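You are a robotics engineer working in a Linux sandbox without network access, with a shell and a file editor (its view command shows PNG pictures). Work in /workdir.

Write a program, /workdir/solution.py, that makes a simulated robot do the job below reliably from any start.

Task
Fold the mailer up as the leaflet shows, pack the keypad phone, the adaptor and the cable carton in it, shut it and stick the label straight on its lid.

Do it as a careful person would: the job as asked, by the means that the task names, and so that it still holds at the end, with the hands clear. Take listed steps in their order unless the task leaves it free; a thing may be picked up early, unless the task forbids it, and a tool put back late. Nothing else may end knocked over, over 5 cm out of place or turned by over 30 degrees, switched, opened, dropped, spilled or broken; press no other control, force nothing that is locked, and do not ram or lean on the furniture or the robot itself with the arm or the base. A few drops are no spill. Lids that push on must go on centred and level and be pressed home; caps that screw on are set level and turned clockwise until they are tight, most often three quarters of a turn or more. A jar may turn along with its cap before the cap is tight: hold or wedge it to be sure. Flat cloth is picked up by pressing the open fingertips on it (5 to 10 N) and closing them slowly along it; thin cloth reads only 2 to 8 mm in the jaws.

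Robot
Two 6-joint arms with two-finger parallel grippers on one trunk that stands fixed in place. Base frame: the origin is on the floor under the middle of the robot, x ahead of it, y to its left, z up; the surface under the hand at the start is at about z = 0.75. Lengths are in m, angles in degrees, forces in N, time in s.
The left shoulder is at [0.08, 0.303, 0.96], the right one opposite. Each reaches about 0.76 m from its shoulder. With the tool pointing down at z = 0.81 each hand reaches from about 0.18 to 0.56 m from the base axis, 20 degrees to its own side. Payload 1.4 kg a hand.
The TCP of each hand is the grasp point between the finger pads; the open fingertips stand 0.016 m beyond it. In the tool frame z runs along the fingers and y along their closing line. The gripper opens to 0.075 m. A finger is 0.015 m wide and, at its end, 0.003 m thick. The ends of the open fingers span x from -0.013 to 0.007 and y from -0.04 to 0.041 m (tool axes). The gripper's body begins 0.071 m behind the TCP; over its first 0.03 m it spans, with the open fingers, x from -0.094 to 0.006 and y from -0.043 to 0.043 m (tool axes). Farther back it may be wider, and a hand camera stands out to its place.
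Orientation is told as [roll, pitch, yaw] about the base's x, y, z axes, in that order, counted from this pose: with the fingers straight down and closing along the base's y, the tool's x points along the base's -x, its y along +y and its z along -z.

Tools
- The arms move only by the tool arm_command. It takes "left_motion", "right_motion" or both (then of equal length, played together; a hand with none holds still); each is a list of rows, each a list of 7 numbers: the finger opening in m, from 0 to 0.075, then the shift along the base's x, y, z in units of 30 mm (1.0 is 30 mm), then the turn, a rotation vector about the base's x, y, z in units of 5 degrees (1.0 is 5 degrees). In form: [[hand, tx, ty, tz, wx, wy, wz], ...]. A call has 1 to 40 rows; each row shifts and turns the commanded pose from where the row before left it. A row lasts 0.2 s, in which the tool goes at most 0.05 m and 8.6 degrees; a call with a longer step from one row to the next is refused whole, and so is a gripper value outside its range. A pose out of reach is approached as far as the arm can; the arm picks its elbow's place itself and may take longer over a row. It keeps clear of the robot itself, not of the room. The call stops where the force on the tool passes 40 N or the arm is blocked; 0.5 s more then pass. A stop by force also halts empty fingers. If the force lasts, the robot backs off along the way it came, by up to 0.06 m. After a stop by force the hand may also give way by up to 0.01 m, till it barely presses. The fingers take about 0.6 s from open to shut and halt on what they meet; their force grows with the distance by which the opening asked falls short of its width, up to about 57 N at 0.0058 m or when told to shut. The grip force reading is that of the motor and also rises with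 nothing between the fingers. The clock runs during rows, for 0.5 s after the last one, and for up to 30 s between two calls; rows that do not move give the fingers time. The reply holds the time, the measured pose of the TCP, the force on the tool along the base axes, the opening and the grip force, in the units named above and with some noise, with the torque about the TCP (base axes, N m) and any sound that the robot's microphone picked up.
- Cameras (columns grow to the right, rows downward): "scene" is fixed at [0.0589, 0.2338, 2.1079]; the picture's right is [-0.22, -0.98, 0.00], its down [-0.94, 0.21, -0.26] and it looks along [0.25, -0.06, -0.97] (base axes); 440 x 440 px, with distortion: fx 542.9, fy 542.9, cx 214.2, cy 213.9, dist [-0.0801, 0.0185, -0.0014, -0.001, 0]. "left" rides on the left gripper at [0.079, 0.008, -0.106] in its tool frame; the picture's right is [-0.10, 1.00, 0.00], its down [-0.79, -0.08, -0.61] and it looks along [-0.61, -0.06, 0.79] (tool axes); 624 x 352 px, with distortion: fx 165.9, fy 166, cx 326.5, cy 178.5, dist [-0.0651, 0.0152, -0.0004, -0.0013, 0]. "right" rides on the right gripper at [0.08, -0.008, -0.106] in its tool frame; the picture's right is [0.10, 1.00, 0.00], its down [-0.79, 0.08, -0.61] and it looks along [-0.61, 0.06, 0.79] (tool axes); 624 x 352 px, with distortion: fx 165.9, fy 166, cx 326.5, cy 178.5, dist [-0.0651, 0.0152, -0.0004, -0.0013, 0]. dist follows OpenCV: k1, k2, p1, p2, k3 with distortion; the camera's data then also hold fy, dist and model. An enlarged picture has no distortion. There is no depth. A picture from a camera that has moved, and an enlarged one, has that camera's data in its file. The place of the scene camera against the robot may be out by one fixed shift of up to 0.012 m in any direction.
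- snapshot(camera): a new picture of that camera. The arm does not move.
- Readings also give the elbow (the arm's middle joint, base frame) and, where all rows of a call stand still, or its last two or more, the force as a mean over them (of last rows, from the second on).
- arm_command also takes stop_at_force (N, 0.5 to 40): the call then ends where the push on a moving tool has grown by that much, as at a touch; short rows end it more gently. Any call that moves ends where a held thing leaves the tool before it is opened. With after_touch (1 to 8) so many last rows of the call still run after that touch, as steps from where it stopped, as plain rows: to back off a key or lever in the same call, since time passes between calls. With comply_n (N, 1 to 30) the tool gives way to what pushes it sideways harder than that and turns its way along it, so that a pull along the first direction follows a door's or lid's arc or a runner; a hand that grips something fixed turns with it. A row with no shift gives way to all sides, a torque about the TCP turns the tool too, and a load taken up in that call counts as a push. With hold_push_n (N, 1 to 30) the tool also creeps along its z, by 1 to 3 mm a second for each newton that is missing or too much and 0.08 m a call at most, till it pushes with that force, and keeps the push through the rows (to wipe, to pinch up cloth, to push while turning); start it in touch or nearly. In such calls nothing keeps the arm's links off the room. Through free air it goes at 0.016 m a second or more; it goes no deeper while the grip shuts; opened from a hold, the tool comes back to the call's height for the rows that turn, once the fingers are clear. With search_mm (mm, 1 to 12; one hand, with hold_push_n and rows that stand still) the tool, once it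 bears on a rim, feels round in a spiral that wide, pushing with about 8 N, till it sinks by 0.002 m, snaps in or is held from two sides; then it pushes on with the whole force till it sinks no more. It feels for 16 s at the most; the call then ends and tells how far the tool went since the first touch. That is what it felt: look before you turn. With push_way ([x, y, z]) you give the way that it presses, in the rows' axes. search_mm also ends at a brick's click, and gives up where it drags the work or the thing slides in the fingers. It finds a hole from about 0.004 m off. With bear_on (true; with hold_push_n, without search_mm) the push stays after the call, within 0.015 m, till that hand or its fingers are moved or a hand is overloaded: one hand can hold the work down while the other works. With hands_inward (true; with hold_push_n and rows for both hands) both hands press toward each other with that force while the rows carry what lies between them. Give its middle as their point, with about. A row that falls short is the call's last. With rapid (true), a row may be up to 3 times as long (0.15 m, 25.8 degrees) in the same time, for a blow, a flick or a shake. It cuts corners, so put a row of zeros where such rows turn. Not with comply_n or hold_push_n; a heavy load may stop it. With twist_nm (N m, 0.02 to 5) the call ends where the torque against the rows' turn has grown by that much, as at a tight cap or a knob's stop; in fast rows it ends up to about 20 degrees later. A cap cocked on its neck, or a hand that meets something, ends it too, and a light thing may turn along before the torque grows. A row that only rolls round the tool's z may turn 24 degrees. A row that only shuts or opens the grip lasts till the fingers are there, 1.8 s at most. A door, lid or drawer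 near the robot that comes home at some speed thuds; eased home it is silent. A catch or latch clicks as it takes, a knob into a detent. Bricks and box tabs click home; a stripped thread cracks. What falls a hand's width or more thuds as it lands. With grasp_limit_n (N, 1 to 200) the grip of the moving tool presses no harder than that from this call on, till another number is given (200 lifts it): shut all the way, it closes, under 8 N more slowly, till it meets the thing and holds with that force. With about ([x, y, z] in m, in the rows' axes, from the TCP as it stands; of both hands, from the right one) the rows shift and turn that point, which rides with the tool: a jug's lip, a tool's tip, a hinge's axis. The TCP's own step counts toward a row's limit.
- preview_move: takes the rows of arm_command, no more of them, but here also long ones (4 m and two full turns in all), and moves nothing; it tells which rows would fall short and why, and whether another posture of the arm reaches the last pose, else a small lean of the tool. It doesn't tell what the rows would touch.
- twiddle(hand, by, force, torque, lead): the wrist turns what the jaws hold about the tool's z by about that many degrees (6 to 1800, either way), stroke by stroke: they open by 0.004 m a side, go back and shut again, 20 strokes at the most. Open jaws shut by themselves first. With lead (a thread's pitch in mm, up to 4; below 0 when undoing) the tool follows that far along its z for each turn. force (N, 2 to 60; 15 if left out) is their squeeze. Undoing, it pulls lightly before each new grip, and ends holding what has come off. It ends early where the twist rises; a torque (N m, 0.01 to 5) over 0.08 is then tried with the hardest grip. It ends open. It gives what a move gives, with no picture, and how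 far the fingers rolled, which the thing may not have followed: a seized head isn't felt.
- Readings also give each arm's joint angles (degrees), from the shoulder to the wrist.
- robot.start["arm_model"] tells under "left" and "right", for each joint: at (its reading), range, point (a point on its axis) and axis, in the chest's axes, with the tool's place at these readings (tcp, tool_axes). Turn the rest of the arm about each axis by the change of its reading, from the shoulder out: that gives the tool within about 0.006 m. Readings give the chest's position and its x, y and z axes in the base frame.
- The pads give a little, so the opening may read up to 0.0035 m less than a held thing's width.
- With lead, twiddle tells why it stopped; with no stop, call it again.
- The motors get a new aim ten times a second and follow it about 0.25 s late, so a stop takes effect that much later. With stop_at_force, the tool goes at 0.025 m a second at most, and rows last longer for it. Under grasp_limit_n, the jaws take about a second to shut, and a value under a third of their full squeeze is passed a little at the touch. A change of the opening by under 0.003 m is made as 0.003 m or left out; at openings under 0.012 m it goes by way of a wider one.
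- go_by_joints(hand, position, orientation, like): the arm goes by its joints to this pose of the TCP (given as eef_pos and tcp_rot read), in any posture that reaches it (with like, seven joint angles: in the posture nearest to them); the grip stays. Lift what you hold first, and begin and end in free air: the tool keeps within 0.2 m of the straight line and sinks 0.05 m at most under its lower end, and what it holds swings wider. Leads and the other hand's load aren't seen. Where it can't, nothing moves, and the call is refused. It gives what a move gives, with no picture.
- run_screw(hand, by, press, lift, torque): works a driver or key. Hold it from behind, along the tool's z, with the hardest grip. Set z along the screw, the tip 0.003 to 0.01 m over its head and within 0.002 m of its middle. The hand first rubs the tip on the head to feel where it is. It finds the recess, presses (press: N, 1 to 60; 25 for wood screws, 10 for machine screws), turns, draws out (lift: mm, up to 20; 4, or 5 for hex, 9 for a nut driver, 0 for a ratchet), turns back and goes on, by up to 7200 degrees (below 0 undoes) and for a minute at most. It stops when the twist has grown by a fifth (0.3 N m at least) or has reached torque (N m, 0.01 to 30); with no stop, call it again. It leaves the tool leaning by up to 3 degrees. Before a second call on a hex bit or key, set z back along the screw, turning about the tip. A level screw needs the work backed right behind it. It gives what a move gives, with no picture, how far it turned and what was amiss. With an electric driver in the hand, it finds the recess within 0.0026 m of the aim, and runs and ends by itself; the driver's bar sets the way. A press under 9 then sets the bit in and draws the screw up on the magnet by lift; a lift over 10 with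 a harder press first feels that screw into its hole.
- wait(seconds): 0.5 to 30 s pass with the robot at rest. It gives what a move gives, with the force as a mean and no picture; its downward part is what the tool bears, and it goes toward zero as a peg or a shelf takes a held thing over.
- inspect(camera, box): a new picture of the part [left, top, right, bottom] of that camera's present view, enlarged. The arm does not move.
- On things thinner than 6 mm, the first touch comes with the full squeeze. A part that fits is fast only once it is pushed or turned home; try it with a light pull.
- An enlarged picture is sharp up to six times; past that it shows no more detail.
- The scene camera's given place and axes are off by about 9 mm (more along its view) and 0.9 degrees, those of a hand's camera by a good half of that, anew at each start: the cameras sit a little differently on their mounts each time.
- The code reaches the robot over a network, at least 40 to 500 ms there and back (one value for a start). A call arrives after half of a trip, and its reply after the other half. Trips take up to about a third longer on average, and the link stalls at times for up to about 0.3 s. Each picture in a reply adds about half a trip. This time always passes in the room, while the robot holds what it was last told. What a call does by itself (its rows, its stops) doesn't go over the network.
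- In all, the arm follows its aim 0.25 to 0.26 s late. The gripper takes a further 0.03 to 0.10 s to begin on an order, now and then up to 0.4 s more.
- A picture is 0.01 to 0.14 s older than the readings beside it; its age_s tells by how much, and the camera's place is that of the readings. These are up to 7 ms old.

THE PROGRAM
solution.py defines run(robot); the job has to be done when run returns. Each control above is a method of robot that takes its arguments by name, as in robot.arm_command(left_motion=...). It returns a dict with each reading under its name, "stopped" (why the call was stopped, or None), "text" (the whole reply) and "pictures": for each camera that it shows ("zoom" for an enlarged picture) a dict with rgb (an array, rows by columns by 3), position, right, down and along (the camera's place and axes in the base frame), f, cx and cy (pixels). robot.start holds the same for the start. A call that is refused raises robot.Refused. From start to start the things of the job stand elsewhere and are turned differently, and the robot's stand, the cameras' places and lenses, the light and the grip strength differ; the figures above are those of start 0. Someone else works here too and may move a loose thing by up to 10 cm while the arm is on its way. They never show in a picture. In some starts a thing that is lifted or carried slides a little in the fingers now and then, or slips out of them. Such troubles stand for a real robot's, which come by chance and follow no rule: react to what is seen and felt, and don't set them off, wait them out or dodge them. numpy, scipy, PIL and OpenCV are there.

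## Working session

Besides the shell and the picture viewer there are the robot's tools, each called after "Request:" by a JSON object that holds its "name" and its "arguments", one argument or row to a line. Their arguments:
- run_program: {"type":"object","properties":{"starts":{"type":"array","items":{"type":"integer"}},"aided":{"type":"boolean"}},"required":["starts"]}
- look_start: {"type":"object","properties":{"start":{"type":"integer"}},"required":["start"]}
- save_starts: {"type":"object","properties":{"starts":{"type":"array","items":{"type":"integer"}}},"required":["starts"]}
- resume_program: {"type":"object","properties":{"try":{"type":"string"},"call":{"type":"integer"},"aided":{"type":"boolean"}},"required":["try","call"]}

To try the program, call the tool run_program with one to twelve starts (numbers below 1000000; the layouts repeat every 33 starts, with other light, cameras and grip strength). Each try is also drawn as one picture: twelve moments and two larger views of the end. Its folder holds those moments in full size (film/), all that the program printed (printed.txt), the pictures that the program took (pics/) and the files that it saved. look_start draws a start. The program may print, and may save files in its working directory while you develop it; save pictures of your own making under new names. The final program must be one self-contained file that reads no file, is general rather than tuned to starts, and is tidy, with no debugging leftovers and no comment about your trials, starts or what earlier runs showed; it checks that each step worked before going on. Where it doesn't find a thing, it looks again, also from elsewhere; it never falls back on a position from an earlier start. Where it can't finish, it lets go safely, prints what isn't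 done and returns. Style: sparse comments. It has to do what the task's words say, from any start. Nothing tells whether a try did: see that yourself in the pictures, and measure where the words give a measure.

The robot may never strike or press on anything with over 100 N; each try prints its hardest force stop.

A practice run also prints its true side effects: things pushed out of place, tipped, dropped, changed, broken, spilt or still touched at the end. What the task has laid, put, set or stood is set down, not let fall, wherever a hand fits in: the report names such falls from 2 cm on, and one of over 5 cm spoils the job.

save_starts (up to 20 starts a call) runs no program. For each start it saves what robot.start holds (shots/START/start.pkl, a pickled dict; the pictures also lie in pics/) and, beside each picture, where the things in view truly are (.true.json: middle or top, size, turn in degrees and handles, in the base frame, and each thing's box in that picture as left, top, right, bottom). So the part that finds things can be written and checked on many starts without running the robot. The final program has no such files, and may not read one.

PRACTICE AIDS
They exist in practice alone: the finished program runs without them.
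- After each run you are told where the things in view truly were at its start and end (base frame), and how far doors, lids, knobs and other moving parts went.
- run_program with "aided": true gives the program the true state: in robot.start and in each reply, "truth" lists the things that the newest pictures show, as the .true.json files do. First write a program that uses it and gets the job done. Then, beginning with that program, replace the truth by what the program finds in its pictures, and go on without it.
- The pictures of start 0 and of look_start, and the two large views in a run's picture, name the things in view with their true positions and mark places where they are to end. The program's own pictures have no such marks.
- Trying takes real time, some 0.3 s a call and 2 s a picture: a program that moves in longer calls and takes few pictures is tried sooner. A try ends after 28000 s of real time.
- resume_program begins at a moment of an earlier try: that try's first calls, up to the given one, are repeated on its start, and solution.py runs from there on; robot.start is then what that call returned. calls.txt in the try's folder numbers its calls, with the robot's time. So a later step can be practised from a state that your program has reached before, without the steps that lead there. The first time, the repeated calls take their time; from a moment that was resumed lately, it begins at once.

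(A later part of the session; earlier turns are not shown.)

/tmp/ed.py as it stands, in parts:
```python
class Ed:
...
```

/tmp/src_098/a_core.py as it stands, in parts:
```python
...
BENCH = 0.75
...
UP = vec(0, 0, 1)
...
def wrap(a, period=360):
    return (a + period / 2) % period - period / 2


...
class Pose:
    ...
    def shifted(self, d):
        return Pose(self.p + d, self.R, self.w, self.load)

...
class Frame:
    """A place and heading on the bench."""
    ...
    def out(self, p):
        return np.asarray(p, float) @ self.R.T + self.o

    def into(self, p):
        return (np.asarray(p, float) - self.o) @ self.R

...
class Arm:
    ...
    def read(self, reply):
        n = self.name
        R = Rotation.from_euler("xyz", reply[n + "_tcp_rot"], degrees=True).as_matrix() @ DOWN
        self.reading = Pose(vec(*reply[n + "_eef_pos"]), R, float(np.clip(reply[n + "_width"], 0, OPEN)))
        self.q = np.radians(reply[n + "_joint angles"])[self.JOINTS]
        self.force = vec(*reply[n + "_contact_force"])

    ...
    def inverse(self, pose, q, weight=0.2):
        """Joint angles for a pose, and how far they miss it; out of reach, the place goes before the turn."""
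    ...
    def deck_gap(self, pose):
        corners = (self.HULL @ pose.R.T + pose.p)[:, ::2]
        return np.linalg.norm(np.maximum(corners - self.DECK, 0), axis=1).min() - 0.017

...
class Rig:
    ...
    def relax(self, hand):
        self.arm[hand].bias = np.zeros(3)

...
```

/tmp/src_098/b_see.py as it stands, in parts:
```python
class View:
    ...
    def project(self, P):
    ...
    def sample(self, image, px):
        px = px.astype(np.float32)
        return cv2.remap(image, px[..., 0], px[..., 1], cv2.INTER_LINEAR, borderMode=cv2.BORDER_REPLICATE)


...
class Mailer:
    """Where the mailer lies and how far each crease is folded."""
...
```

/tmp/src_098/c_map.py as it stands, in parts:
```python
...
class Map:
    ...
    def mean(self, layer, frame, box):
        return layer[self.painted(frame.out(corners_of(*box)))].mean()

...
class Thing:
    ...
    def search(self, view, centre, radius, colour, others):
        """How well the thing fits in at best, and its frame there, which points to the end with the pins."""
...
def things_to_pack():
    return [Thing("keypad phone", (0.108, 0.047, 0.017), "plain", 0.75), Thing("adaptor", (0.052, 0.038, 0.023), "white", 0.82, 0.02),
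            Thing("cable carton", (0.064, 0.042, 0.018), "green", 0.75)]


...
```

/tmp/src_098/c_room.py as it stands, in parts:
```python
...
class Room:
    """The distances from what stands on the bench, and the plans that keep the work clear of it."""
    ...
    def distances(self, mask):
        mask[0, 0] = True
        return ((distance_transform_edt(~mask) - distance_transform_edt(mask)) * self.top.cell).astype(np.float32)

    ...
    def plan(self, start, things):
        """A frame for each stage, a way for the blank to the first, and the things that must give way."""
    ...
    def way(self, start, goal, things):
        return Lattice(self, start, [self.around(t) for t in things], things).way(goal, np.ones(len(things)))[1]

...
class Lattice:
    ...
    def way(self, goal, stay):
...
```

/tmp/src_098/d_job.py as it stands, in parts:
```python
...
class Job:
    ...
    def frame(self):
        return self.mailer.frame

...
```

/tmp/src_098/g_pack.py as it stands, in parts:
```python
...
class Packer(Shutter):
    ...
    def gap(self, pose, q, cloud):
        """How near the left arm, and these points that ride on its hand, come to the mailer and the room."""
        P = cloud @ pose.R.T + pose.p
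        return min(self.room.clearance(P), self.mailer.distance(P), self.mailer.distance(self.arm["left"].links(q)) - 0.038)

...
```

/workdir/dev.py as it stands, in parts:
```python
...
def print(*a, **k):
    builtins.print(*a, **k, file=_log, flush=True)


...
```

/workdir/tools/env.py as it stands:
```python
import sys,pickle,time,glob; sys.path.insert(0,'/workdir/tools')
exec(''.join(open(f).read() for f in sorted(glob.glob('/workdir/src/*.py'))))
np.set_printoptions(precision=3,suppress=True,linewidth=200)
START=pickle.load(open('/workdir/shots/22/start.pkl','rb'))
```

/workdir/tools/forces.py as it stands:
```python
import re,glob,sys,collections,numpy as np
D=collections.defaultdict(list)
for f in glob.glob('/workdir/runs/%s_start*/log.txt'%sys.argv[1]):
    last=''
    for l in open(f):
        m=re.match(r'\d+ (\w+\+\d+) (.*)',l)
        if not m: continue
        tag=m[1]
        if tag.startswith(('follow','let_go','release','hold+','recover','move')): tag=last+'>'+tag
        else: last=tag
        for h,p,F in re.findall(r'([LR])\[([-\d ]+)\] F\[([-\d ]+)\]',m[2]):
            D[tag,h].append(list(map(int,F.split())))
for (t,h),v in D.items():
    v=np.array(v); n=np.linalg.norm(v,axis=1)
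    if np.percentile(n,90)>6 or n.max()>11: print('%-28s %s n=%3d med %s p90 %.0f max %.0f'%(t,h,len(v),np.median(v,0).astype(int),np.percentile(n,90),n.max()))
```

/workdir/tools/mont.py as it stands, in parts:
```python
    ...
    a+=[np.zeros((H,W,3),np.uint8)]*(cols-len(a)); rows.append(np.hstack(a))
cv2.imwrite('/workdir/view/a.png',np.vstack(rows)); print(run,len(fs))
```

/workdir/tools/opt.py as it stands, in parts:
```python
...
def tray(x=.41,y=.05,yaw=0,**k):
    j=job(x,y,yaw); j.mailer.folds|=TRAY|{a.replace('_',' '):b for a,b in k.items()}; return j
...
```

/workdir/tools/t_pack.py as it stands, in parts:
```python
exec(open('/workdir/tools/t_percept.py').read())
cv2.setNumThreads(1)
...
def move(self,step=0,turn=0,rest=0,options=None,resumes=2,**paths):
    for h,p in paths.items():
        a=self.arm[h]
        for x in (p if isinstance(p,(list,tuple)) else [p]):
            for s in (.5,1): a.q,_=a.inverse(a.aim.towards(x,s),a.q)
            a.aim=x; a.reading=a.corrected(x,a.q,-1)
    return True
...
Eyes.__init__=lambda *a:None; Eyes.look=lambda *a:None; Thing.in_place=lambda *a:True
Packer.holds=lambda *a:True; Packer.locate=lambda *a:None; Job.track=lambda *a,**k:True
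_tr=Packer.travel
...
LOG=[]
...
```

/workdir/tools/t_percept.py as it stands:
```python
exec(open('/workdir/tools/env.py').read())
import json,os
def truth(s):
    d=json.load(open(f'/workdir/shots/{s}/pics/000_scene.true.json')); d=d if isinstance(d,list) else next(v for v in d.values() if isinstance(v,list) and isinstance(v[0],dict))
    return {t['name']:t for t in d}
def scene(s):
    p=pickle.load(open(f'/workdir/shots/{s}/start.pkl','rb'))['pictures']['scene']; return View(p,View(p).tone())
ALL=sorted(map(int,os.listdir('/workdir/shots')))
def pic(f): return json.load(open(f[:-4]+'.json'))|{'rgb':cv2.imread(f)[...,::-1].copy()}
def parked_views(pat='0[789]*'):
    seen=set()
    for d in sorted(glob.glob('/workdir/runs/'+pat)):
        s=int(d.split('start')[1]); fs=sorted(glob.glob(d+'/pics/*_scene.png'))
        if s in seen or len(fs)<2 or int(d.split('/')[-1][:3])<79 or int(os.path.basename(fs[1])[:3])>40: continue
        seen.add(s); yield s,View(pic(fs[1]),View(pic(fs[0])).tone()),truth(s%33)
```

```bash
cd /workdir && cat > /tmp/t2.py <<'EOF'
import glob,re,os,numpy as np
rows=[]
for d in sorted(glob.glob('/workdir/runs/09[5678]_start*')):
    if not os.path.exists(d+'/log.txt'): continue
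    L=open(d+'/log.txt').read().split('\n')
    ks=[k for k,l in enumerate(L) if '.see_label' in l]
    if not any('.press_label' in l for l in L): continue
    k=ks[-2]
    z=[re.search(r'R\[ *(-?\d+) +(-?\d+) +(-?\d+)\]',l) for l in L[:k]]; z=[m for m in z if m][-1]
    a=re.search(r"\[ *(-?\d+)\., +(-?\d+)\.,.*'(.*)'\) \[.*\] (-?\d+) t(\d+)",L[k]); b=re.search(r"'(.*)'\) \[.*\] (-?\d+) t",L[ks[-1]])
    rows.append([*map(float,z.groups()),*map(float,a.groups()),float(b[1]),float(b[2])])
R=np.array(rows); R=R[R[:,2].argsort()]
np.set_printoptions(linewidth=200,suppress=True)
print('Ru Rv Rz su sv seenyaw trueyaw tilt  endseen endtrue'); print(R)
y=(R[:,8]+R[:,9])/2-R[:,5]
for cols in ([2],[4],[3],[2,4],[2,3,4]):
    A=np.c_[np.ones(len(R)),R[:,cols]-R[:,cols].mean(0)]; c=np.linalg.lstsq(A,y,rcond=None)[0]; print(cols,c.round(2),R[:,cols].mean(0).round(1),(y-A@c).std().round(2),y.std().round(2))
EOF
python /tmp/t2.py
```

```text
Ru Rv Rz su sv seenyaw trueyaw tilt  endseen endtrue
[[-15.  -39.   72.    3.   -3.   -1.2  -1.    5.   -0.5  -1. ]
 [-17.  -41.   72.    1.   -1.   -0.7  -1.    7.   -0.5  -1. ]
 [-18.  -39.   73.   -1.    0.   -0.3   0.    6.    0.4   0. ]
 [-16.  -38.   73.   -1.    1.   -0.6  -1.    8.   -0.1   0. ]
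 [-15.  -41.   73.    3.   -3.   -1.6  -1.    7.   -1.8  -2. ]
 [-14.  -38.   74.   -1.   -2.   -0.7   0.    7.   -0.3   0. ]
 [-17.  -37.   74.    1.    0.   -1.4  -2.    6.   -2.6  -2. ]
 [-15.  -34.   74.    2.    1.   -1.2  -2.    4.   -1.9  -1. ]
 [-17.  -38.   74.    3.   -3.   -1.6  -2.    6.   -2.5  -3. ]
 [-13.  -42.   74.    4.   -4.   -2.2  -2.    7.   -1.2  -1. ]
 [-13.  -37.   74.    3.   -2.   -1.2  -1.    7.   -0.3   0. ]
 [-15.  -39.   74.    2.   -3.   -1.2  -1.    5.   -1.4  -1. ]
 [-17.  -36.   75.    3.   -4.   -1.4  -2.    5.   -0.8  -2. ]
 [-14.  -39.   75.    2.   -4.   -1.3  -1.    7.   -1.3  -1. ]
 [-18.  -38.   75.   -1.    1.   -0.5   1.    8.    1.1   1. ]
 [-18.  -35.   75.    2.   -3.   -1.   -1.    4.   -0.4   0. ]
 [-18.  -35.   75.   -2.    3.    1.8   2.    9.    4.4   4. ]
 [-17.  -35.   75.    1.    0.   -0.8  -1.    9.    0.5   0. ]
 [-18.  -41.   75.   -2.   -1.   -0.3   1.    9.    1.3   2. ]
 [-15.  -39.   75.    1.   -2.   -0.7   0.    5.    0.1   0. ]
 [-17.  -35.   76.   -1.    0.   -0.5   0.   10.   -0.5   1. ]
 [-16.  -34.   76.   -0.    0.   -0.7   1.    8.    1.2   1. ]
 [-17.  -38.   76.   -2.    2.   -0.3   1.    9.    0.7   1. ]
 [-14.  -36.   76.    2.    0.   -0.3   2.    8.    2.    1. ]
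 [-16.  -38.   76.    2.   -2.   -1.4  -3.    6.   -1.7  -3. ]
 [-17.  -36.   76.   -2.    1.   -0.3  -2.   11.   -0.4   0. ]
 [-17.  -41.   76.    2.   -3.   -0.8  -1.    1.   -0.3  -1. ]
 [-17.  -38.   76.    1.   -1.   -1.2  -1.    6.   -1.   -1. ]
 [-18.  -37.   76.   -1.    1.   -0.4   0.    7.   -0.2   0. ]
 [-18.  -37.   76.    0.    1.   -0.4  -1.    9.   -0.6  -1. ]
 [-16.  -39.   76.   -1.    1.   -0.7   1.   10.    1.4   1. ]
 [-17.  -35.   77.    1.    0.   -0.8  -1.    8.   -1.6  -2. ]
 [-13.  -40.   77.    0.    0.   -0.5   1.   11.    4.    4. ]
 [-16.  -35.   77.   -1.    2.   -0.5   1.   10.    0.    0. ]
 [-15.  -33.   77.   -0.    2.   -1.    0.    8.    1.7   1. ]
 [-16.  -36.   77.   -0.    2.   -0.5   0.    8.    1.3   1. ]
 [-18.  -36.   77.   -0.   -0.   -0.7  -1.    8.   -0.7  -1. ]
 [-18.  -35.   78.   -1.    1.   -0.5  -1.   10.   -1.2  -1. ]]
[2] [0.64 0.16] [75.2] 1.1 1.12
[4] [0.64 0.18] [-0.6] 1.06 1.12
[3] [ 0.64 -0.22] [0.6] 1.06 1.12
[2, 4] [0.64 0.07 0.16] [75.2 -0.6] 1.06 1.12
[2, 3, 4] [ 0.64  0.06 -0.13  0.07] [75.2  0.6 -0.6] 1.05 1.12
```

```bash
cd /workdir && cat > /tmp/e5.py <<'EOF'
exec(open('/workdir/tools/ed.py').read())
r=Ed('src/g_pack.py')
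r('''        deepest = self.frame.into([arm.aim.p, goal.p])[:, 0].max()
        near, far, aside = self.frame.out([(-0.02, 0.26, height), (0.12, 0.33, height), (deepest, 0.35, height)])
''','''        tray = self.frame if self.mailer.folds["back"] else Frame(*self.plan["pack"])
        deepest = tray.into([arm.aim.p, goal.p])[:, 0].max()
        near, far, aside = tray.out([(-0.02, 0.26, height), (0.12, 0.33, height), (deepest, 0.35, height)])
''')
r('''                cost += (max(0.025 - self.gap(way[-1], q, cloud), 0) / 0.01) ** 2 + (miss / 0.01) ** 2
''','''                miss += max(0.008 - arm.deck_gap(way[-1]), 0)
                cost += (max(0.025 - self.gap(way[-1], q, cloud), 0) / 0.01) ** 2 + (miss / 0.01) ** 2
''')
r('''        move(0.02, left=high)
        if thing.doubts''','''        if not move(0.02, left=high):
            thing.missed.append((turn, tilt))
            return False
        if thing.doubts''')
r('''        move(0.012, left=low.shifted(-0.003 * UP))
        self.rig.relax("left")
        if self.arm''','''        if move(0.012, left=low.shifted(0.009 * UP)):
            move(0.004, left=low.shifted(-0.003 * UP))
        self.rig.relax("left")
        if self.arm''')
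r=Ed('tools/t_pack.py')
r('''    if not self.mailer.folds['back']: return self.rig.move(left=list(t))
''','')
r('''    if g<.014: LOG.append('g%.0f'%(g*1000))
''','''    if g<.014 and self.mailer.folds['back']: LOG.append('g%.0f'%(g*1000))
    q=q0; ms=0
    for p in ways[0]: q,m=a.inverse(p,q); ms=max(ms,m)
    dg=min(a.deck_gap(p) for p in ways[0]); xm=min(p.p[0] for p in ways[0]); L=sum(np.linalg.norm(x.p-y.p) for x,y in zip([p0]+ways[0],ways[0]))-np.linalg.norm(p0.p-ways[0][-1].p)
    if ms>.004 or dg<.005 or xm<.2 or L>.2: LOG.append('WAY(miss %.3f deck %.3f x %.2f extra %.2f)'%(ms,dg,xm,L))
''')
r('''q=a.q; p0=a.aim''','''q=q0=a.q; p0=a.aim''')
EOF
python /tmp/e5.py && ./build.sh && (timeout 560 python tools/t_pack.py 0 > /tmp/p0.txt 2>&1 & timeout 560 python tools/t_pack.py 1 > /tmp/p1.txt 2>&1; wait; cat /tmp/p0.txt /tmp/p1.txt | sed 's/shift:[^)]*)//g' | cut -c1-260)
```

```text
Traceback (most recent call last):
  File "/workdir/tools/t_pack.py", line 56, in <module>
    for t in list(j.things): j.pack(t)
                             ~~~~~~^^^
  File "<string>", line 2141, in pack
  File "<string>", line 2112, in at_berth
AttributeError: 'NoneType' object has no attribute 'view'
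Traceback (most recent call last):
  File "/workdir/tools/t_pack.py", line 56, in <module>
    for t in list(j.things): j.pack(t)
                             ~~~~~~^^^
  File "<string>", line 2141, in pack
  File "<string>", line 2112, in at_berth
AttributeError: 'NoneType' object has no attribute 'view'
```

```bash
cd /workdir && sed -n 54,262p src/b_see.py; sed -n 290,340p src/b_see.py
```

```text
    def shows(self, px, margin=0):
        return ((px > margin) & (px < self.size - 1 - margin)).all(-1)

    def sample(self, image, px):
        px = px.astype(np.float32)
        return cv2.remap(image, px[..., 0], px[..., 1], cv2.INTER_LINEAR, borderMode=cv2.BORDER_REPLICATE)


def mirrored(half):
    return half + [(u, -v) for u, v in half[::-1]]


def blank_panels():
    """Each panel's parent, the way it reaches out from its crease, and its outline in mm."""
    panels = {
        "floor": (None, (0, 0), mirrored([(-54, 95.7), (54, 95.7)])),
        "front": ("floor", (-1, 0), mirrored([(-106, 2), (-109, 8), (-116.2, 10.5), (-116.2, 92.2), (-54, 92.2)])),
        "back": ("floor", (1, 0), mirrored([(54, 92.2), (117, 92.2)])),
        "lid": ("back", (1, 0), mirrored([(117, 84.5), (221.5, 84.5)])),
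        "tuck": ("lid", (1, 0), mirrored([(221.5, 80), (260, 80), (272, 74), (278, 57)])),
    }
    ear = [(56.5, 92.2), (56.5, 139), (60, 142), (99.5, 142), (113.5, 118), (115, 92.2)]
    sides = {
        "front ear": ("front", [(-u, v) for u, v in ear[::-1]]),
        "back ear": ("back", ear),
        "outer": ("floor", [(-55.5, 95.7), (-55.5, 158.8), (55.5, 158.8), (55.5, 95.7)]),
        "top": ("outer", [(-52, 158.8), (-52, 165.6), (52, 165.6), (52, 158.8)]),
        "inner": ("top", [(-52, 165.6), (-48.5, 227.6), (48.5, 227.6), (52, 165.6)]),
        "wing": ("lid", [(120, 84.5), (126, 103), (137, 117), (151, 130), (164, 138.5), (196, 138.5), (215, 84.5)]),
    }
    for hand, s in SIDE.items():
        for name, (parent, outline) in sides.items():
            parent = f"{hand} {parent}" if parent in sides else parent
            panels[f"{hand} {name}"] = (parent, (0, s), [(u, s * v) for u, v in outline[::s]])
    return panels


class Mailer:
    """Where the mailer lies and how far each crease is folded."""

    PANELS = blank_panels()
    CARD = 0.003

    def __init__(self, frame, folds=None):
        self.frame = frame
        self.folds = dict.fromkeys(self.PANELS, 0.0) | (folds or {})

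    def varied(self, x, names=()):
        f = self.frame
        folds = {n: self.folds[n] + np.degrees(a) for n, a in zip(names, x[3:])}
        return Mailer(Frame(f.o[0] + x[0], f.o[1] + x[1], f.yaw + np.degrees(x[2])), self.folds | folds)

    @classmethod
    def outline(cls, name):
        flat = np.array(cls.PANELS[name][2]) / 1000
        return np.c_[flat, np.full(len(flat), cls.CARD / 2)]

    def placements(self):
        """For each panel, the turn and shift that take it from the flat blank to its place."""
        placed = {None: (self.frame.R, self.frame.o)}
        for name, (parent, way, _) in self.PANELS.items():
            R, t = placed[parent]
            if self.folds[name]:
                way = vec(*way, 0)
                crease = way * (self.outline(name) @ way).min() + (0, 0, self.CARD / 2)
                turn = expm(cross(way, (0, 0, 1)) * np.radians(self.folds[name]))
                R, t = R @ turn, t + R @ (crease - turn @ crease)
            placed[name] = R, t
        del placed[None]
        return placed

    def polygons(self):
        return {name: self.outline(name) @ R.T + t for name, (R, t) in self.placements().items()}

    def distance(self, P):
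        """How near these points come to the panels that stand up."""
        gaps = [1.0]
        for name, (R, t) in self.placements().items():
            corners, Q = self.outline(name), (P - t) @ R
            if (corners @ R[2] + t[2]).max() > BENCH + 0.012:
                gaps.append(np.linalg.norm(Q - np.clip(Q, corners.min(0), corners.max(0)), axis=1).min() - self.CARD / 2)
        return min(gaps)

    def silhouette(self, view):
        mask = np.zeros(view.rgb.shape[:2], np.uint8)
        for corners in self.polygons().values():
            ring = np.concatenate([np.linspace(a, b, 4, False) for a, b in zip(corners, np.roll(corners, -1, 0))])
            cv2.fillPoly(mask, [np.round(view.project(ring) * 8).astype(np.int32)], 1, shift=3)
        return mask

    def shaded(self, view):
        """A picture with three layers: one for card, how light it is when lit from above, and one for its fluted edges."""
        image = np.zeros((*view.rgb.shape[:2], 3), np.float32)
        panels = [(self.outline(name) @ R.T + t, R[:, 2]) for name, (R, t) in self.placements().items()]
        for corners, normal in sorted(panels, key=lambda panel: panel[0][:, 2].mean()):
            half = normal * np.sign((view.o - corners[0]) @ normal) * self.CARD / 2
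            near, far = np.round(view.project(np.array([corners + half, corners - half])) * 8).astype(np.int32)
            for edge in np.stack([near, far, np.roll(far, 1, 0), np.roll(near, 1, 0)], 1):
                cv2.fillPoly(image, [edge], (1, -0.3, 1), shift=3)
            cv2.fillPoly(image, [near], (1, 0.75 * abs(normal[2]) - 0.55, 0), shift=3)
        return image


def rim_samples(spacing=0.005):
    """Points along the edges of all panels, each with its edge's direction and its panel's number."""
    rows = []
    for k, name in enumerate(Mailer.PANELS):
        corners = Mailer.outline(name)
        for a, b in zip(corners, np.roll(corners, -1, 0)):
            n = int(np.linalg.norm(b - a) / spacing)
            rows += [np.r_[a + (b - a) * (i + 0.5) / n, unit(b - a), k] for i in range(n) if n > 1]
    rows = np.array(rows)
    return rows[:, :3], rows[:, 3:6], rows[:, 6].astype(int)


RIM, RIM_WAY, RIM_PANEL = rim_samples()


def rim(mailer, eye):
    """The edge samples on the faces turned to the eye, their directions and the ways out of the card."""
    R, t = (np.array(a)[RIM_PANEL] for a in zip(*mailer.placements().values()))
    P, way, normal = np.einsum("nij,nj->ni", R, RIM) + t, np.einsum("nij,nj->ni", R, RIM_WAY), R[:, :, 2]
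    facing = np.sign(((eye - P) * normal).sum(1))[:, None]
    return P + facing * normal * Mailer.CARD / 2, way, np.cross(normal, way)


def find_edges(view, mailer, reach):
    """Where, within reach pixels of the model's outline, the picture turns from card to bench."""
    P, way, out = rim(mailer, view.o)
    px = view.project(P)
    along = view.project(P + 1e-3 * way) - px
    normal = along[:, ::-1] * (-1, 1) / (np.linalg.norm(along, axis=1)[:, None] + 1e-9)
    normal *= np.sign((normal * (view.project(P + 1e-3 * out) - px)).sum(1))[:, None]
    ray = P - view.o
    use = view.shows(px, 8) & (ray @ view.R[:, 2] > 0.4 * np.linalg.norm(ray, axis=1))
    beyond = px[:, None] + normal[:, None] * vec(2.5, 4, 6)[:, None]
    use &= ~view.sample(mailer.silhouette(view), beyond).any(1)
    s = np.arange(-reach - 4, reach + 4.1, 0.5)
    line = px[:, None] + normal[:, None] * s[:, None]
    hue, light = view.sample(view.hue, line), view.sample(view.log, line)[..., 1]

    def drop(a, k):
        return a[:, 8 - k:len(s) - 8 - k] - a[:, 8 + k:len(s) - 8 + k]

    score = drop(hue[..., 0], 6) + 0.3 * drop(light, 4) if reach > 5 else drop(light, 2)
    score *= (hue[:, :-16, 1] > 0.25) & (hue[:, 16:, 1] > 0.36) & (drop(hue[..., 0], 8) > 0.05)
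    j, i = np.clip(score.argmax(1), 1, score.shape[1] - 2), np.arange(len(P))
    a, b, c = score[i, j - 1], score[i, j], score[i, j + 1]
    offset = s[8 + j] + 0.5 * np.clip(0.5 * (a - c) / np.minimum(a - 2 * b + c, -1e-6), -1, 1)
    found = use & (b > 0.1)
    unhidden = use & (hue[:, len(s) // 2 - 8, 1] > 0.25) & (hue[:, len(s) // 2 + 8, 1] > 0.36)
    return found, (px + normal * offset[:, None])[found], normal[found], max(unhidden.sum(), 0.4 * use.sum())


def fit_outline(vary, spread, reaches):
    """Fits the unknowns of vary(x) -> (views, mailer) to the outline seen in the pictures.

    Gives them, their covariance and the share of the unhidden outline that was found where it should be.
    """
    x = np.zeros(len(spread))
    for reach in reaches:
        views, mailer = vary(x)
        edges = [find_edges(view, mailer, reach) for view in views]

        def misses(x):
            views, mailer = vary(x)
            return np.concatenate([((view.project(rim(mailer, view.o)[0][found]) - px) * normal).sum(1)
                                   for view, (found, px, normal, _) in zip(views, edges)])

        miss, scale = misses(x), max(0.5, reach / 5)
        J = np.column_stack([(misses(x + d) - miss) / 1e-5 for d in 1e-5 * np.eye(len(x))])
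        step = np.zeros(len(x))
        for _ in range(12):
            weight = 1 / (scale ** 2 + (miss + J @ step) ** 2)
            information = (J.T * weight) @ J / 4 + np.diag(spread ** -2.0)
            step = -np.linalg.solve(information, (J.T * weight) @ miss / 4 + x / spread ** 2)
        x = x + step
    share = (abs(miss + J @ step) < 1).sum() / max(1, sum(e[3] for e in edges))
    return x, np.linalg.inv(information), share


def card_colour(hue):
    """One for card, minus one for the bench, and nought for what may hide either."""
    return np.interp(hue[..., 0] - 0.4 * hue[..., 1], (-0.45, -0.35, -0.27, -0.2), (-1, 1, 1, 0)).astype(np.float32)


def climb(view, mailer, names, scored, turn, swing, count):
    """Varies the heading and these folds in turn; scored gives a trial's score and its best shift in the picture."""
    for scale in (1, 0.3):
        for name in (*names, None, *names[:1]):
            folds, (x, y, yaw) = mailer.folds, mailer.frame.place
            trials = [Mailer(Frame(x, y, yaw + turn * s), folds) if name is None else
                      Mailer(mailer.frame, folds | {name: folds[name] + swing * s}) for s in scale * np.linspace(-1, 1, count)]
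            (_, shift), best = max(((scored(trial), trial) for trial in trials), key=lambda found: found[0][0])
            o = view.lift(view.project(best.frame.o) + shift, BENCH)[0]
            mailer = Mailer(Frame(*o[:2], best.frame.yaw), best.folds)
    return mailer


def peak(score):
    """The highest score, and how far from the middle it lies."""
    return score.max(), vec(*np.unravel_index(score.argmax(), score.shape)[::-1]) - (len(score) - 1) / 2


def detail(image):
    return image - cv2.GaussianBlur(image, (0, 0), 3)


            return score - 0.6 * sum(abs(trial.folds[name] - mailer.folds[name]) for name in names), 2 * shift

        view, n = self.view, self.pixels(mailer, span) // 2
        card = np.pad(halved(self.card), n)
        strayed = 40 * (np.mgrid[-n:n + 1, -n:n + 1] ** 2).sum(0) / n ** 2
        return climb(view, mailer, names, scored, 400 * span, 24 + 400 * span, 13)

    def match(self, mailer, names, n=6, turn=3):
        """The mailer fitted to within n pixels, and the share of the expected relief that is seen."""
        def scored(trial):
            shape = trial.shaded(self.view)[n:-n, n:-n]
            x, y, w, h = np.maximum(cv2.boundingRect(shape[..., 0].astype(np.uint8)), (0, 0, 1, 1))
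            score = cv2.matchTemplate(self.seen[y:y + h + 2 * n, x:x + w + 2 * n], shape[y:y + h, x:x + w], cv2.TM_CCORR)
            score, shift = peak(cv2.resize(score, None, fx=5, fy=5, interpolation=cv2.INTER_CUBIC))
            return score / (1 + sum(((trial.folds[name] - mailer.folds[name]) / 15) ** 2 for name in names)), shift / 5

        best = climb(self.view, mailer, names, scored, turn, 6, 7)
        shape = best.shaded(self.view)[..., :2]
        expected = (abs(detail(cv2.GaussianBlur(shape, (0, 0), 1))) * self.warm).sum()
        return best, (shape * self.seen[..., :2]).sum() / max(expected, 100)

    def fold(self, mailer, name, angles, trust=0.0):
        """The one of these angles at which this panel fits the picture best, with so much trust in the expected one."""
        def fit(angle):
            shape = Mailer(mailer.frame, mailer.folds | {name: angle}).shaded(self.view)
            return (shape * (self.seen + self.card[..., None] * (0.1, 0, 0))).sum() - trust * abs(angle - mailer.folds[name])

        return max(angles, key=fit)


def search_blank(view, near=None, cell=0.004):
    """Matches the flat blank, at every place and heading or near a frame, against the card's colour."""
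    n = int(0.31 / cell)
    middle, span = (vec(0.45, 0), 0.28) if near is None else (near.o, 0.05)
    steps = cell * np.arange(-n - int(span / cell), n + int(span / cell) + 1)
    x, y = np.meshgrid(middle[0] + steps, middle[1] + steps, indexing="ij")
    P = np.dstack([x, y, np.full_like(x, BENCH)])
    px, ray = view.project(P), P - view.o
    hue = view.sample(view.hue, px)
    seen = view.shows(px) & (ray @ view.R[:, 2] > 0.4 * np.linalg.norm(ray, axis=2))
    card = seen * card_colour(hue)
    best = (-np.inf,)
    for yaw in range(-180, 180, 4) if near is None else near.yaw + np.arange(-8, 9, 2):
        shape = np.zeros((2 * n + 1, 2 * n + 1), np.uint8)
        for corners in Mailer(Frame(0, 0, yaw)).polygons().values():
            cv2.fillPoly(shape, [np.round((corners[:, 1::-1] / cell + n) * 8).astype(np.int32)], 1, shift=3)
        pattern = 2.0 * shape - cv2.dilate(shape, np.ones((11, 11), np.uint8))
        score = cv2.matchTemplate(card, pattern.astype(np.float32), cv2.TM_CCORR) / abs(pattern).sum()
        i, j = np.unravel_index(score.argmax(), score.shape)
        best = max(best, (score[i, j], x[i + n, 0], y[0, j + n], yaw))
    return best[0], Mailer(Frame(*best[1:]))
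```

```bash
cd /workdir && sed -i 's/^Packer.holds=lambda \*a:True;/Packer.at_berth=lambda *a:True; Packer.holds=lambda *a:True;/' tools/t_pack.py && (timeout 560 python tools/t_pack.py 0 > /tmp/p0.txt 2>&1 & timeout 560 python tools/t_pack.py 1 > /tmp/p1.txt 2>&1; wait; cat /tmp/p0.txt /tmp/p1.txt | sed 's/shift:[^)]*)//g' | cut -c1-260)
```

```text
4 [0.4  0.06 5.  ]  WAY(miss 0.000 deck 0.131 x 0.23 extra 0.22)   |  WAY(miss 0.000 deck 0.131 x 0.23 extra 0.26)  |  k1 a1 WAY(miss 0.000 deck 0.151 x 0.27 extra 0.22) c1 WAY(miss 0.000 deck 0.147 x 0.26 extra 0.29) 33s
9 [0.4  0.06 5.  ]   | |  k0 a0 c0 11s
17 [0.405 0.07  5.   ]  | |  k0 a0 c0 9s
20 [0.415 0.05  0.   ]  | |  k0 a0 c0 9s
26 [0.4  0.06 5.  ]    | |  k0 a0 c0 51s
32 [0.4  0.06 5.  ] draw:cab(0.59 0.36>0.56 0.36) | |  k0 a2 c0 11s
0 [0.39 0.08 5.  ] | |  k0 a0 c0 13s
1 [0.4  0.06 5.  ] WAY(miss 0.000 deck 0.131 x 0.23 extra 0.23)   |  |  k0 WAY(miss 0.000 deck 0.152 x 0.27 extra 0.23) a0 c0 20s
13 [0.4  0.06 5.  ]   | |  k0 a0 c0 21s
7 [0.405 0.03  5.   ]  | |  k0 a0 c0 10s
14 [0.39 0.06 5.  ]  | |  k0 a0 c0 12s
6 [0.405 0.    0.   ] | |  k0 a0 c0 7s
18 [ 0.405 -0.02   0.   ]   WAY(miss 0.000 deck 0.131 x 0.23 extra 0.23)  |  | MOVED from [0.405 0.06  5.   ] k0 a0 c0 64s
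24 [0.4  0.02 5.  ]  WAY(miss 0.004 deck 0.143 x 0.26 extra 0.00) draw:ada(0.67 0.33>0.61 0.33) | |  k0 a0 c0 10s
27 [0.4  0.06 5.  ] WAY(miss 0.000 deck 0.131 x 0.23 extra 0.22)  | |  k4 a0 c1 WAY(miss 0.026 deck 0.168 x 0.30 extra 0.49) 45s
30 [0.395 0.01  0.   ]  draw:cab(0.56 0.15>0.56 0.18)  | |  k0 a0 c0 11s
2 [ 0.405 -0.02   0.   ]   draw:cab(0.75 0.08>0.57 0.08)  | | MOVED from [0.405 0.06  5.   ] k0 a0 c0 105s
5 [0.4  0.08 5.  ] WAY(miss 0.012 deck 0.131 x 0.23 extra 0.35)   draw:key(0.22 0.31>0.25 0.31)  |  |  k0 a0 WAY(miss 0.000 deck 0.159 x 0.28 extra 0.34) c0 36s
10 [0.405 0.    0.   ]    | | MOVED from [0.405 0.06  5.   ] k0 a0 c0 61s
19 [0.405 0.02  0.   ]  draw:ada(0.59 0.19>0.56 0.16) WAY(miss 0.000 deck 0.142 x 0.37 extra 0.26)  WAY(miss 0.000 deck 0.131 x 0.23 extra 0.21)  |  | MOVED from [0.405 0.08  5.   ] k0 a0 c0 WAY(miss 0.000 deck 0.153 x 0.27 extra 0.23) 119s
21 [0.4 0.  0. ]  WAY(miss 0.000 deck 0.073 x 0.37 extra 0.26)  WAY(miss 0.000 deck 0.131 x 0.23 extra 0.21)  |  | MOVED from [0.4  0.06 5.  ] k0 a1 c0 WAY(miss 0.004 deck 0.163 x 0.29 extra 0.41) 103s
28 [0.39 0.05 0.  ]  | |  k0 a0 c1 9s
22 [ 0.41 -0.03  0.  ] draw:cab(0.68 0.13>0.56 0.34) | |  k0 a0 c1 12s
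11 [0.4  0.06 5.  ]  | |  k0 a0 c0 12s
12 [0.4  0.02 0.  ]   draw:cab(0.63 0.24>0.54 0.21) | | MOVED from [0.4  0.06 5.  ] k0 a0 c0 16s
3 [ 0.385 -0.02   0.   ] draw:ada(0.72 0.20>0.66 0.20) | | MOVED from [0.385 0.01  0.   ] k1 a1 c1 11s
8 [ 0.41 -0.02  0.  ]  draw:cab(0.72 0.14>0.60 0.17)  | | MOVED from [0.41 0.02 0.  ] k0 a2 WAY(miss 0.004 deck 0.137 x 0.26 extra 0.00) c0 15s
15 [0.39 0.06 5.  ]  | |  k0 a0 c0 11s
16 [0.41 0.01 0.  ] draw:ada(0.68 0.19>0.59 0.31) | |  k0 a0 c0 11s
23 [0.4  0.08 5.  ] WAY(miss 0.000 deck 0.131 x 0.23 extra 0.25)   | |  k0 WAY(miss 0.000 deck 0.153 x 0.27 extra 0.25) a0 c0 16s
```

```bash
cd /workdir && cat > /tmp/t3.py <<'EOF'
exec(open('/workdir/tools/t_percept.py').read())
seen=set(); ims=[]
for k,(s,v,T) in enumerate(parked_views()):
    if s%33 in seen or s%33 not in (27,5,4,21): continue
    seen.add(s%33); F=lambda n:Frame(*T[n]['centre'][:2],wrap(T[n]['yaw']+90))
    things=things_to_pack()
    for t in things: sc,t.frame=t.search(v,F(t.name).o,.06,t.colour,[])
    room=Room(v,Mailer(F('mailer')),things,F('label')); top=room.top
    px=v.project(np.dstack([top.x,top.y,np.full_like(top.x,BENCH)])); im=v.sample(v.rgb,px)[...,::-1].copy()
    im=cv2.resize(im,None,fx=2.5,fy=2.5,interpolation=cv2.INTER_CUBIC); tall=cv2.resize(room.tall,None,fx=2.5,fy=2.5)
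    im[abs(tall)<.001]=(0,0,255); im=im[::-1,::-1].copy()[60:480]
    cv2.putText(im,str(s%33),(5,20),0,.7,(0,255,255),2); ims.append(im)
cv2.imwrite('/workdir/view/a.png',np.vstack([np.hstack(ims[:2]),np.hstack(ims[2:])]))
EOF
python /tmp/t3.py
```

```text
(no output)
```

View /workdir/view/a.png

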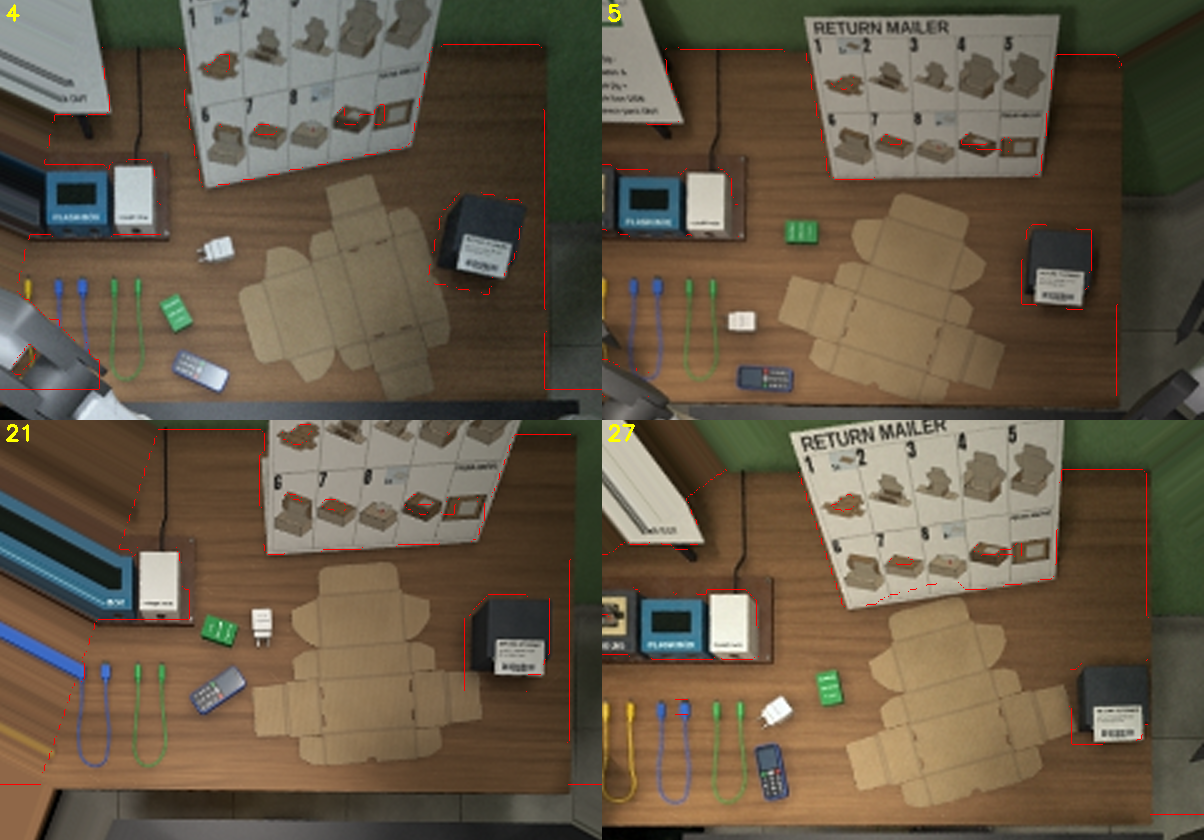

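```bash
cd /workdir && cat > /tmp/e6.py <<'EOF'
exec(open('/workdir/tools/ed.py').read())
r=Ed('src/g_pack.py')
r('''+ (miss / 0.01) ** 2''','''+ (miss / 0.004) ** 2''')
r=Ed('src/c_room.py')
r('''        self.tall = self.distances((cv2.morphologyEx(clutter, cv2.MORPH_OPEN, np.ones((6, 6), np.uint8)) > 0) | feeder)
''','''        parked_arm = (top.x < 0.42) & (top.y > 0.42)
        self.tall = self.distances((cv2.morphologyEx(clutter, cv2.MORPH_OPEN, np.ones((6, 6), np.uint8)) > 0) & ~parked_arm | feeder)
''')
r=Ed('src/z_run.py')
r('''        except (Trouble, robot.Refused) as trouble:''','''        except Exception as trouble:''')
r=Ed('tools/t_pack.py')
r('''if (only and s%33 not in only) or (not only and len(seen)%2!=int(sys.argv[1])): continue''','''if (only and s%33 not in only) or (not only and len(seen)%2!=int(sys.argv[1])): continue''')
EOF
python /tmp/e6.py && ./build.sh && (timeout 400 python tools/t_pack.py 0 4 1 27 23 18 > /tmp/p0.txt 2>&1 & timeout 400 python tools/t_pack.py 1 5 21 24 8 > /tmp/p1.txt 2>&1; wait; cat /tmp/p0.txt /tmp/p1.txt | sed 's/shift:[^)]*)//g' | cut -c1-260)
```

```text
4 [0.4  0.06 5.  ]  WAY(miss 0.000 deck 0.131 x 0.23 extra 0.22)   |  WAY(miss 0.000 deck 0.151 x 0.27 extra 0.21) WAY(miss 0.000 deck 0.131 x 0.23 extra 0.26)  |  k1 a1 WAY(miss 0.000 deck 0.151 x 0.27 extra 0.22) c1 27s
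1 [0.4  0.06 5.  ] WAY(miss 0.000 deck 0.131 x 0.23 extra 0.23)   |  |  k0 WAY(miss 0.000 deck 0.152 x 0.27 extra 0.23) a0 c0 29s
18 [ 0.405 -0.02   0.   ]   WAY(miss 0.000 deck 0.131 x 0.23 extra 0.23)  |  | MOVED from [0.405 0.06  5.   ] k0 a0 c0 55s
23 [0.4  0.08 5.  ] WAY(miss 0.000 deck 0.131 x 0.23 extra 0.25)   | |  k0 WAY(miss 0.000 deck 0.153 x 0.27 extra 0.25) a0 c0 13s
27 [0.4  0.06 5.  ] WAY(miss 0.000 deck 0.131 x 0.23 extra 0.22)  | |  k4 a0 c1 WAY(miss 0.000 deck 0.155 x 0.28 extra 0.22) 39s
5 [0.4  0.08 5.  ] WAY(miss 0.000 deck 0.131 x 0.23 extra 0.22)   draw:key(0.22 0.31>0.25 0.31)  |  |  k0 a0 WAY(miss 0.000 deck 0.152 x 0.27 extra 0.22) c0 24s
21 [0.4 0.  0. ]  WAY(miss 0.000 deck 0.073 x 0.37 extra 0.26)  WAY(miss 0.000 deck 0.131 x 0.23 extra 0.21)  |  | MOVED from [0.4  0.06 5.  ] k0 a1 c0 WAY(miss 0.004 deck 0.163 x 0.29 extra 0.41) 109s
8 [ 0.41 -0.02  0.  ]  draw:cab(0.72 0.14>0.60 0.17)  | | MOVED from [0.41 0.02 0.  ] k0 a2 WAY(miss 0.004 deck 0.137 x 0.26 extra 0.00) c0 14s
24 [0.4  0.02 5.  ]  WAY(miss 0.004 deck 0.143 x 0.26 extra 0.00) draw:ada(0.67 0.33>0.61 0.33) | |  k0 a0 c0 13s
```

```bash
cd /workdir && grep -B14 -A22 "\[167\] >>" runs/098_start125/log.txt | cut -c1-165; python tools/forces.py 098 | tail -45 | cut -c1-150
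```

```text
156 pry_front+12 L[-85 61 1] F[-3 -1 26] w72 g5 m[1 1 1] -0 
157 pry_front+12 L[-84 60 1] F[-5 -1 24] w68 m[1 1 1] -0 
158 pry_front+12 L[-84 61 1] F[-5 0 24] w68 g14 m[1 1 1] -0 
159 pry_front+16 L[-79 61 14] F[-5 1 16] w67 g8 m[1 1 1] -0 fw=25
160 pry_front+16 L[-75 61 20] F[-4 1 15] w66 m[1 1 1] -0 fw=38
161 pry_front+21 L[-82 58 81] F[1 -1 0] w75 m[1 1 2] -0 fw=14
   .pry_front True -0.047
   .measure 0.46 (0.357 0.050 -2) err [2 1 2] -1 t0 {'back': -0.0, 'lid': 0.0} [-0.0, 0.0, 14.1]
   track [357.  50.] -2.5 {} True
162 seen m[2 1 2] -1 fw=14
   .previews True
164 hold+4 L[90 70 77] F[-3 -1 0] w0 m[2 1 2] -1 fw=14
165 hold+5 L[87 72 5] F[0 0 14] w0 m[2 1 2] -1 fw=14
166 hold+7 L[84 73 2] F[-1 0 24] w0 m[2 1 2] -1 fw=14
  [167] >> right hand out of reach, approached as far as the arm can: row 16 (row 16: the arm would meet the robot's body; short by 0.006 m and 2.0 degrees)
167 scoop_fro+4 R[-97 -64 72] F[0 -2 1] w72 m[2 1 2] -1 fw=14
  [168] >> right hand out of reach, approached as far as the arm can: row 1 (row 1: the arm would meet the robot's body; short by 0.02 m and 4.0 degrees)
168 follow+5 R[-97 -66 71] F[0 0 -1] w72 m[2 1 2] -1 fw=14
  [169] >> right hand out of reach, approached as far as the arm can: row 1 (row 1: the arm would meet the robot's body; short by 0.024 m and 5.0 degrees)
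169 scoop_fro+8 R[-97 -66 71] F[0 0 0] w72 m[2 1 2] -1 fw=14
170 scoop_fro+8 R[-85 -57 26] F[0 -2 1] w72 m[2 1 2] -1 fw=14
171 scoop_fro+8 R[-78 -56 25] F[-1 -2 1] w72 m[2 1 2] -1 fw=14
172 follow+5 R[-78 -52 43] F[0 2 -2] w60 m[2 0 6] 0 t5 bw=5 fw=19
173 follow+5 R[-80 -56 28] F[-3 -2 1] w28 m[3 -1 6] 0 t5 bw=4 fw=23
174 follow+5 R[-78 -56 28] F[-4 0 1] w28 m[3 -1 7] 0 t5 bw=5 fw=23
175 follow+5 R[-77 -56 29] F[-3 -2 1] w28 m[3 -1 7] 0 t6 bw=6 fw=22
176 follow+5 R[-76 -55 30] F[-4 0 0] w28 m[3 -1 8] 0 t7 bw=6 fw=22
  [177] STOP stopped in row 3 (right hand): the held thing left the tool; the commanded pose is now the measured one [0.6, -0.6, 1.9] [-0.3, 1.2, 0.2]
178 recover+7 L[84 68 1] F[-1 1 28] w0 m[3 -2 12] 0 t11 bw=11 fw=34
179 move+23 R[-68 -50 37] F[2 3 0] w2 g45 m[2 -1 11] -1 t10 bw=10 fw=41 low=2
179 scoop_fro+13 R[-68 -50 37] F[2 3 0] w2 g45 m[2 -1 11] -1 t10 bw=10 fw=41 low=2
   .scoop_front True
180 follow+5 R[-61 -50 59] F[4 1 -4] w2 g46 m[5 -1 21] -1 t21 bw=21 fw=34 low=2
181 follow+5 R[-51 -50 79] F[6 5 -8] w2 g46 m[9 -1 31] -1 t32 bw=32 fw=27 low=2
182 follow+5 R[-39 -52 96] F[7 7 -10] w2 g45 m[14 -2 39] -1 t43 bw=42 fw=23
183 follow+5 R[-25 -53 108] F[3 3 -11] w2 g46 m[19 -3 45] -1 t51 bw=50 fw=21
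184 follow+5 R[-2 -55 121] F[0 2 -12] w2 g46 m[28 -3 52] 0 t61 bw=59 fw=18 lbe=2
scoop_fro+11                 R n=  4 med [-7  0  6] p90 15 max 17
scoop_fro+13>follow+5        R n= 88 med [ 2  2 -8] p90 11 max 14
tilt_back+15>hold+5          R n= 11 med [-3 -1 14] p90 15 max 16
tilt_back+15>hold+7          R n= 11 med [-4 -2 22] p90 25 max 26
raise_bac+3>hold+5           R n= 11 med [ 0  0 15] p90 18 max 19
raise_bac+3>hold+7           R n= 11 med [-2  0 24] p90 25 max 27
raise_bac+5>follow+5         L n= 77 med [2 0 0] p90 12 max 14
raise_bac+5>recover+7        R n=  2 med [-1  0 26] p90 26 max 26
stand_fro+1                  R n= 29 med [-2 -1 14] p90 17 max 20
carry+8                      R n= 15 med [-1  0 16] p90 19 max 20
fold_ear+11                  L n= 23 med [-1  3  1] p90 6 max 6
fold_ear+11>follow+5         L n=194 med [0 2 0] p90 8 max 10
clamp_ear+16                 L n= 73 med [0 0 6] p90 8 max 12
clamp_ear+18                 L n= 23 med [0 1 9] p90 10 max 12
clamp_ear+21                 L n= 17 med [-1  0 19] p90 21 max 23
fold_ear+11                  R n= 22 med [ 0 -2  1] p90 6 max 7
take_ears+3                  R n= 12 med [ 0  0 15] p90 16 max 17
raise_sid+9                  R n= 11 med [ 0 -1 15] p90 17 max 17
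roll_side+20                 L n= 11 med [1 0 7] p90 8 max 8
roll_side+21                 L n= 11 med [ 0  0 17] p90 19 max 22
roll_side+22                 L n= 11 med [-1  1  9] p90 13 max 13
roll_side+23                 L n= 11 med [-1  0  8] p90 12 max 12
carry+8                      L n= 27 med [-2  1 17] p90 20 max 22
raise_sid+9                  L n= 11 med [-1  1 16] p90 18 max 18
roll_side+20                 R n= 11 med [0 0 7] p90 8 max 8
roll_side+21                 R n= 11 med [ 0  1 17] p90 20 max 21
roll_side+22                 R n= 11 med [ 0 -1 11] p90 13 max 14
roll_side+23                 R n= 11 med [ 0  0 10] p90 13 max 14
hold_fron+8                  L n= 11 med [-1  1 21] p90 22 max 24
fold_tuck+4>follow+5         R n= 66 med [ 1 -3  1] p90 6 max 7
fold_tuck+4>recover+7        L n=  9 med [-1  1 18] p90 20 max 23
hold_fron+8                  R n= 12 med [ 0 -1 22] p90 23 max 24
press_lid+6                  L n= 44 med [0 1 3] p90 12 max 14
press_lid+7                  L n= 11 med [ 0 -1 21] p90 22 max 22
press_lab+7                  L n= 11 med [-1  1 12] p90 14 max 14
roll_side+11>recover+7       R n=  1 med [ 1  1 13] p90 13 max 13
drag+16                      R n=  4 med [-2 -1  6] p90 10 max 10
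fold_ear+10>recover+7        L n=  1 med [-4  1 23] p90 23 max 23
travel+23>move+32            L n=  3 med [4 3 6] p90 8 max 9
pick+21                      L n=  4 med [2 1 2] p90 8 max 9
pick+22                      L n=  4 med [2 1 2] p90 7 max 7
pick+5>move+32               L n=  1 med [4 2 5] p90 7 max 7
drag+16                      L n=  1 med [-2 -1  6] p90 6 max 6
scoop_fro+8>recover+7        L n=  1 med [-1  1 28] p90 28 max 28
roll_side+20>recover+7       L n=  1 med [-3  1 14] p90 14 max 14
```

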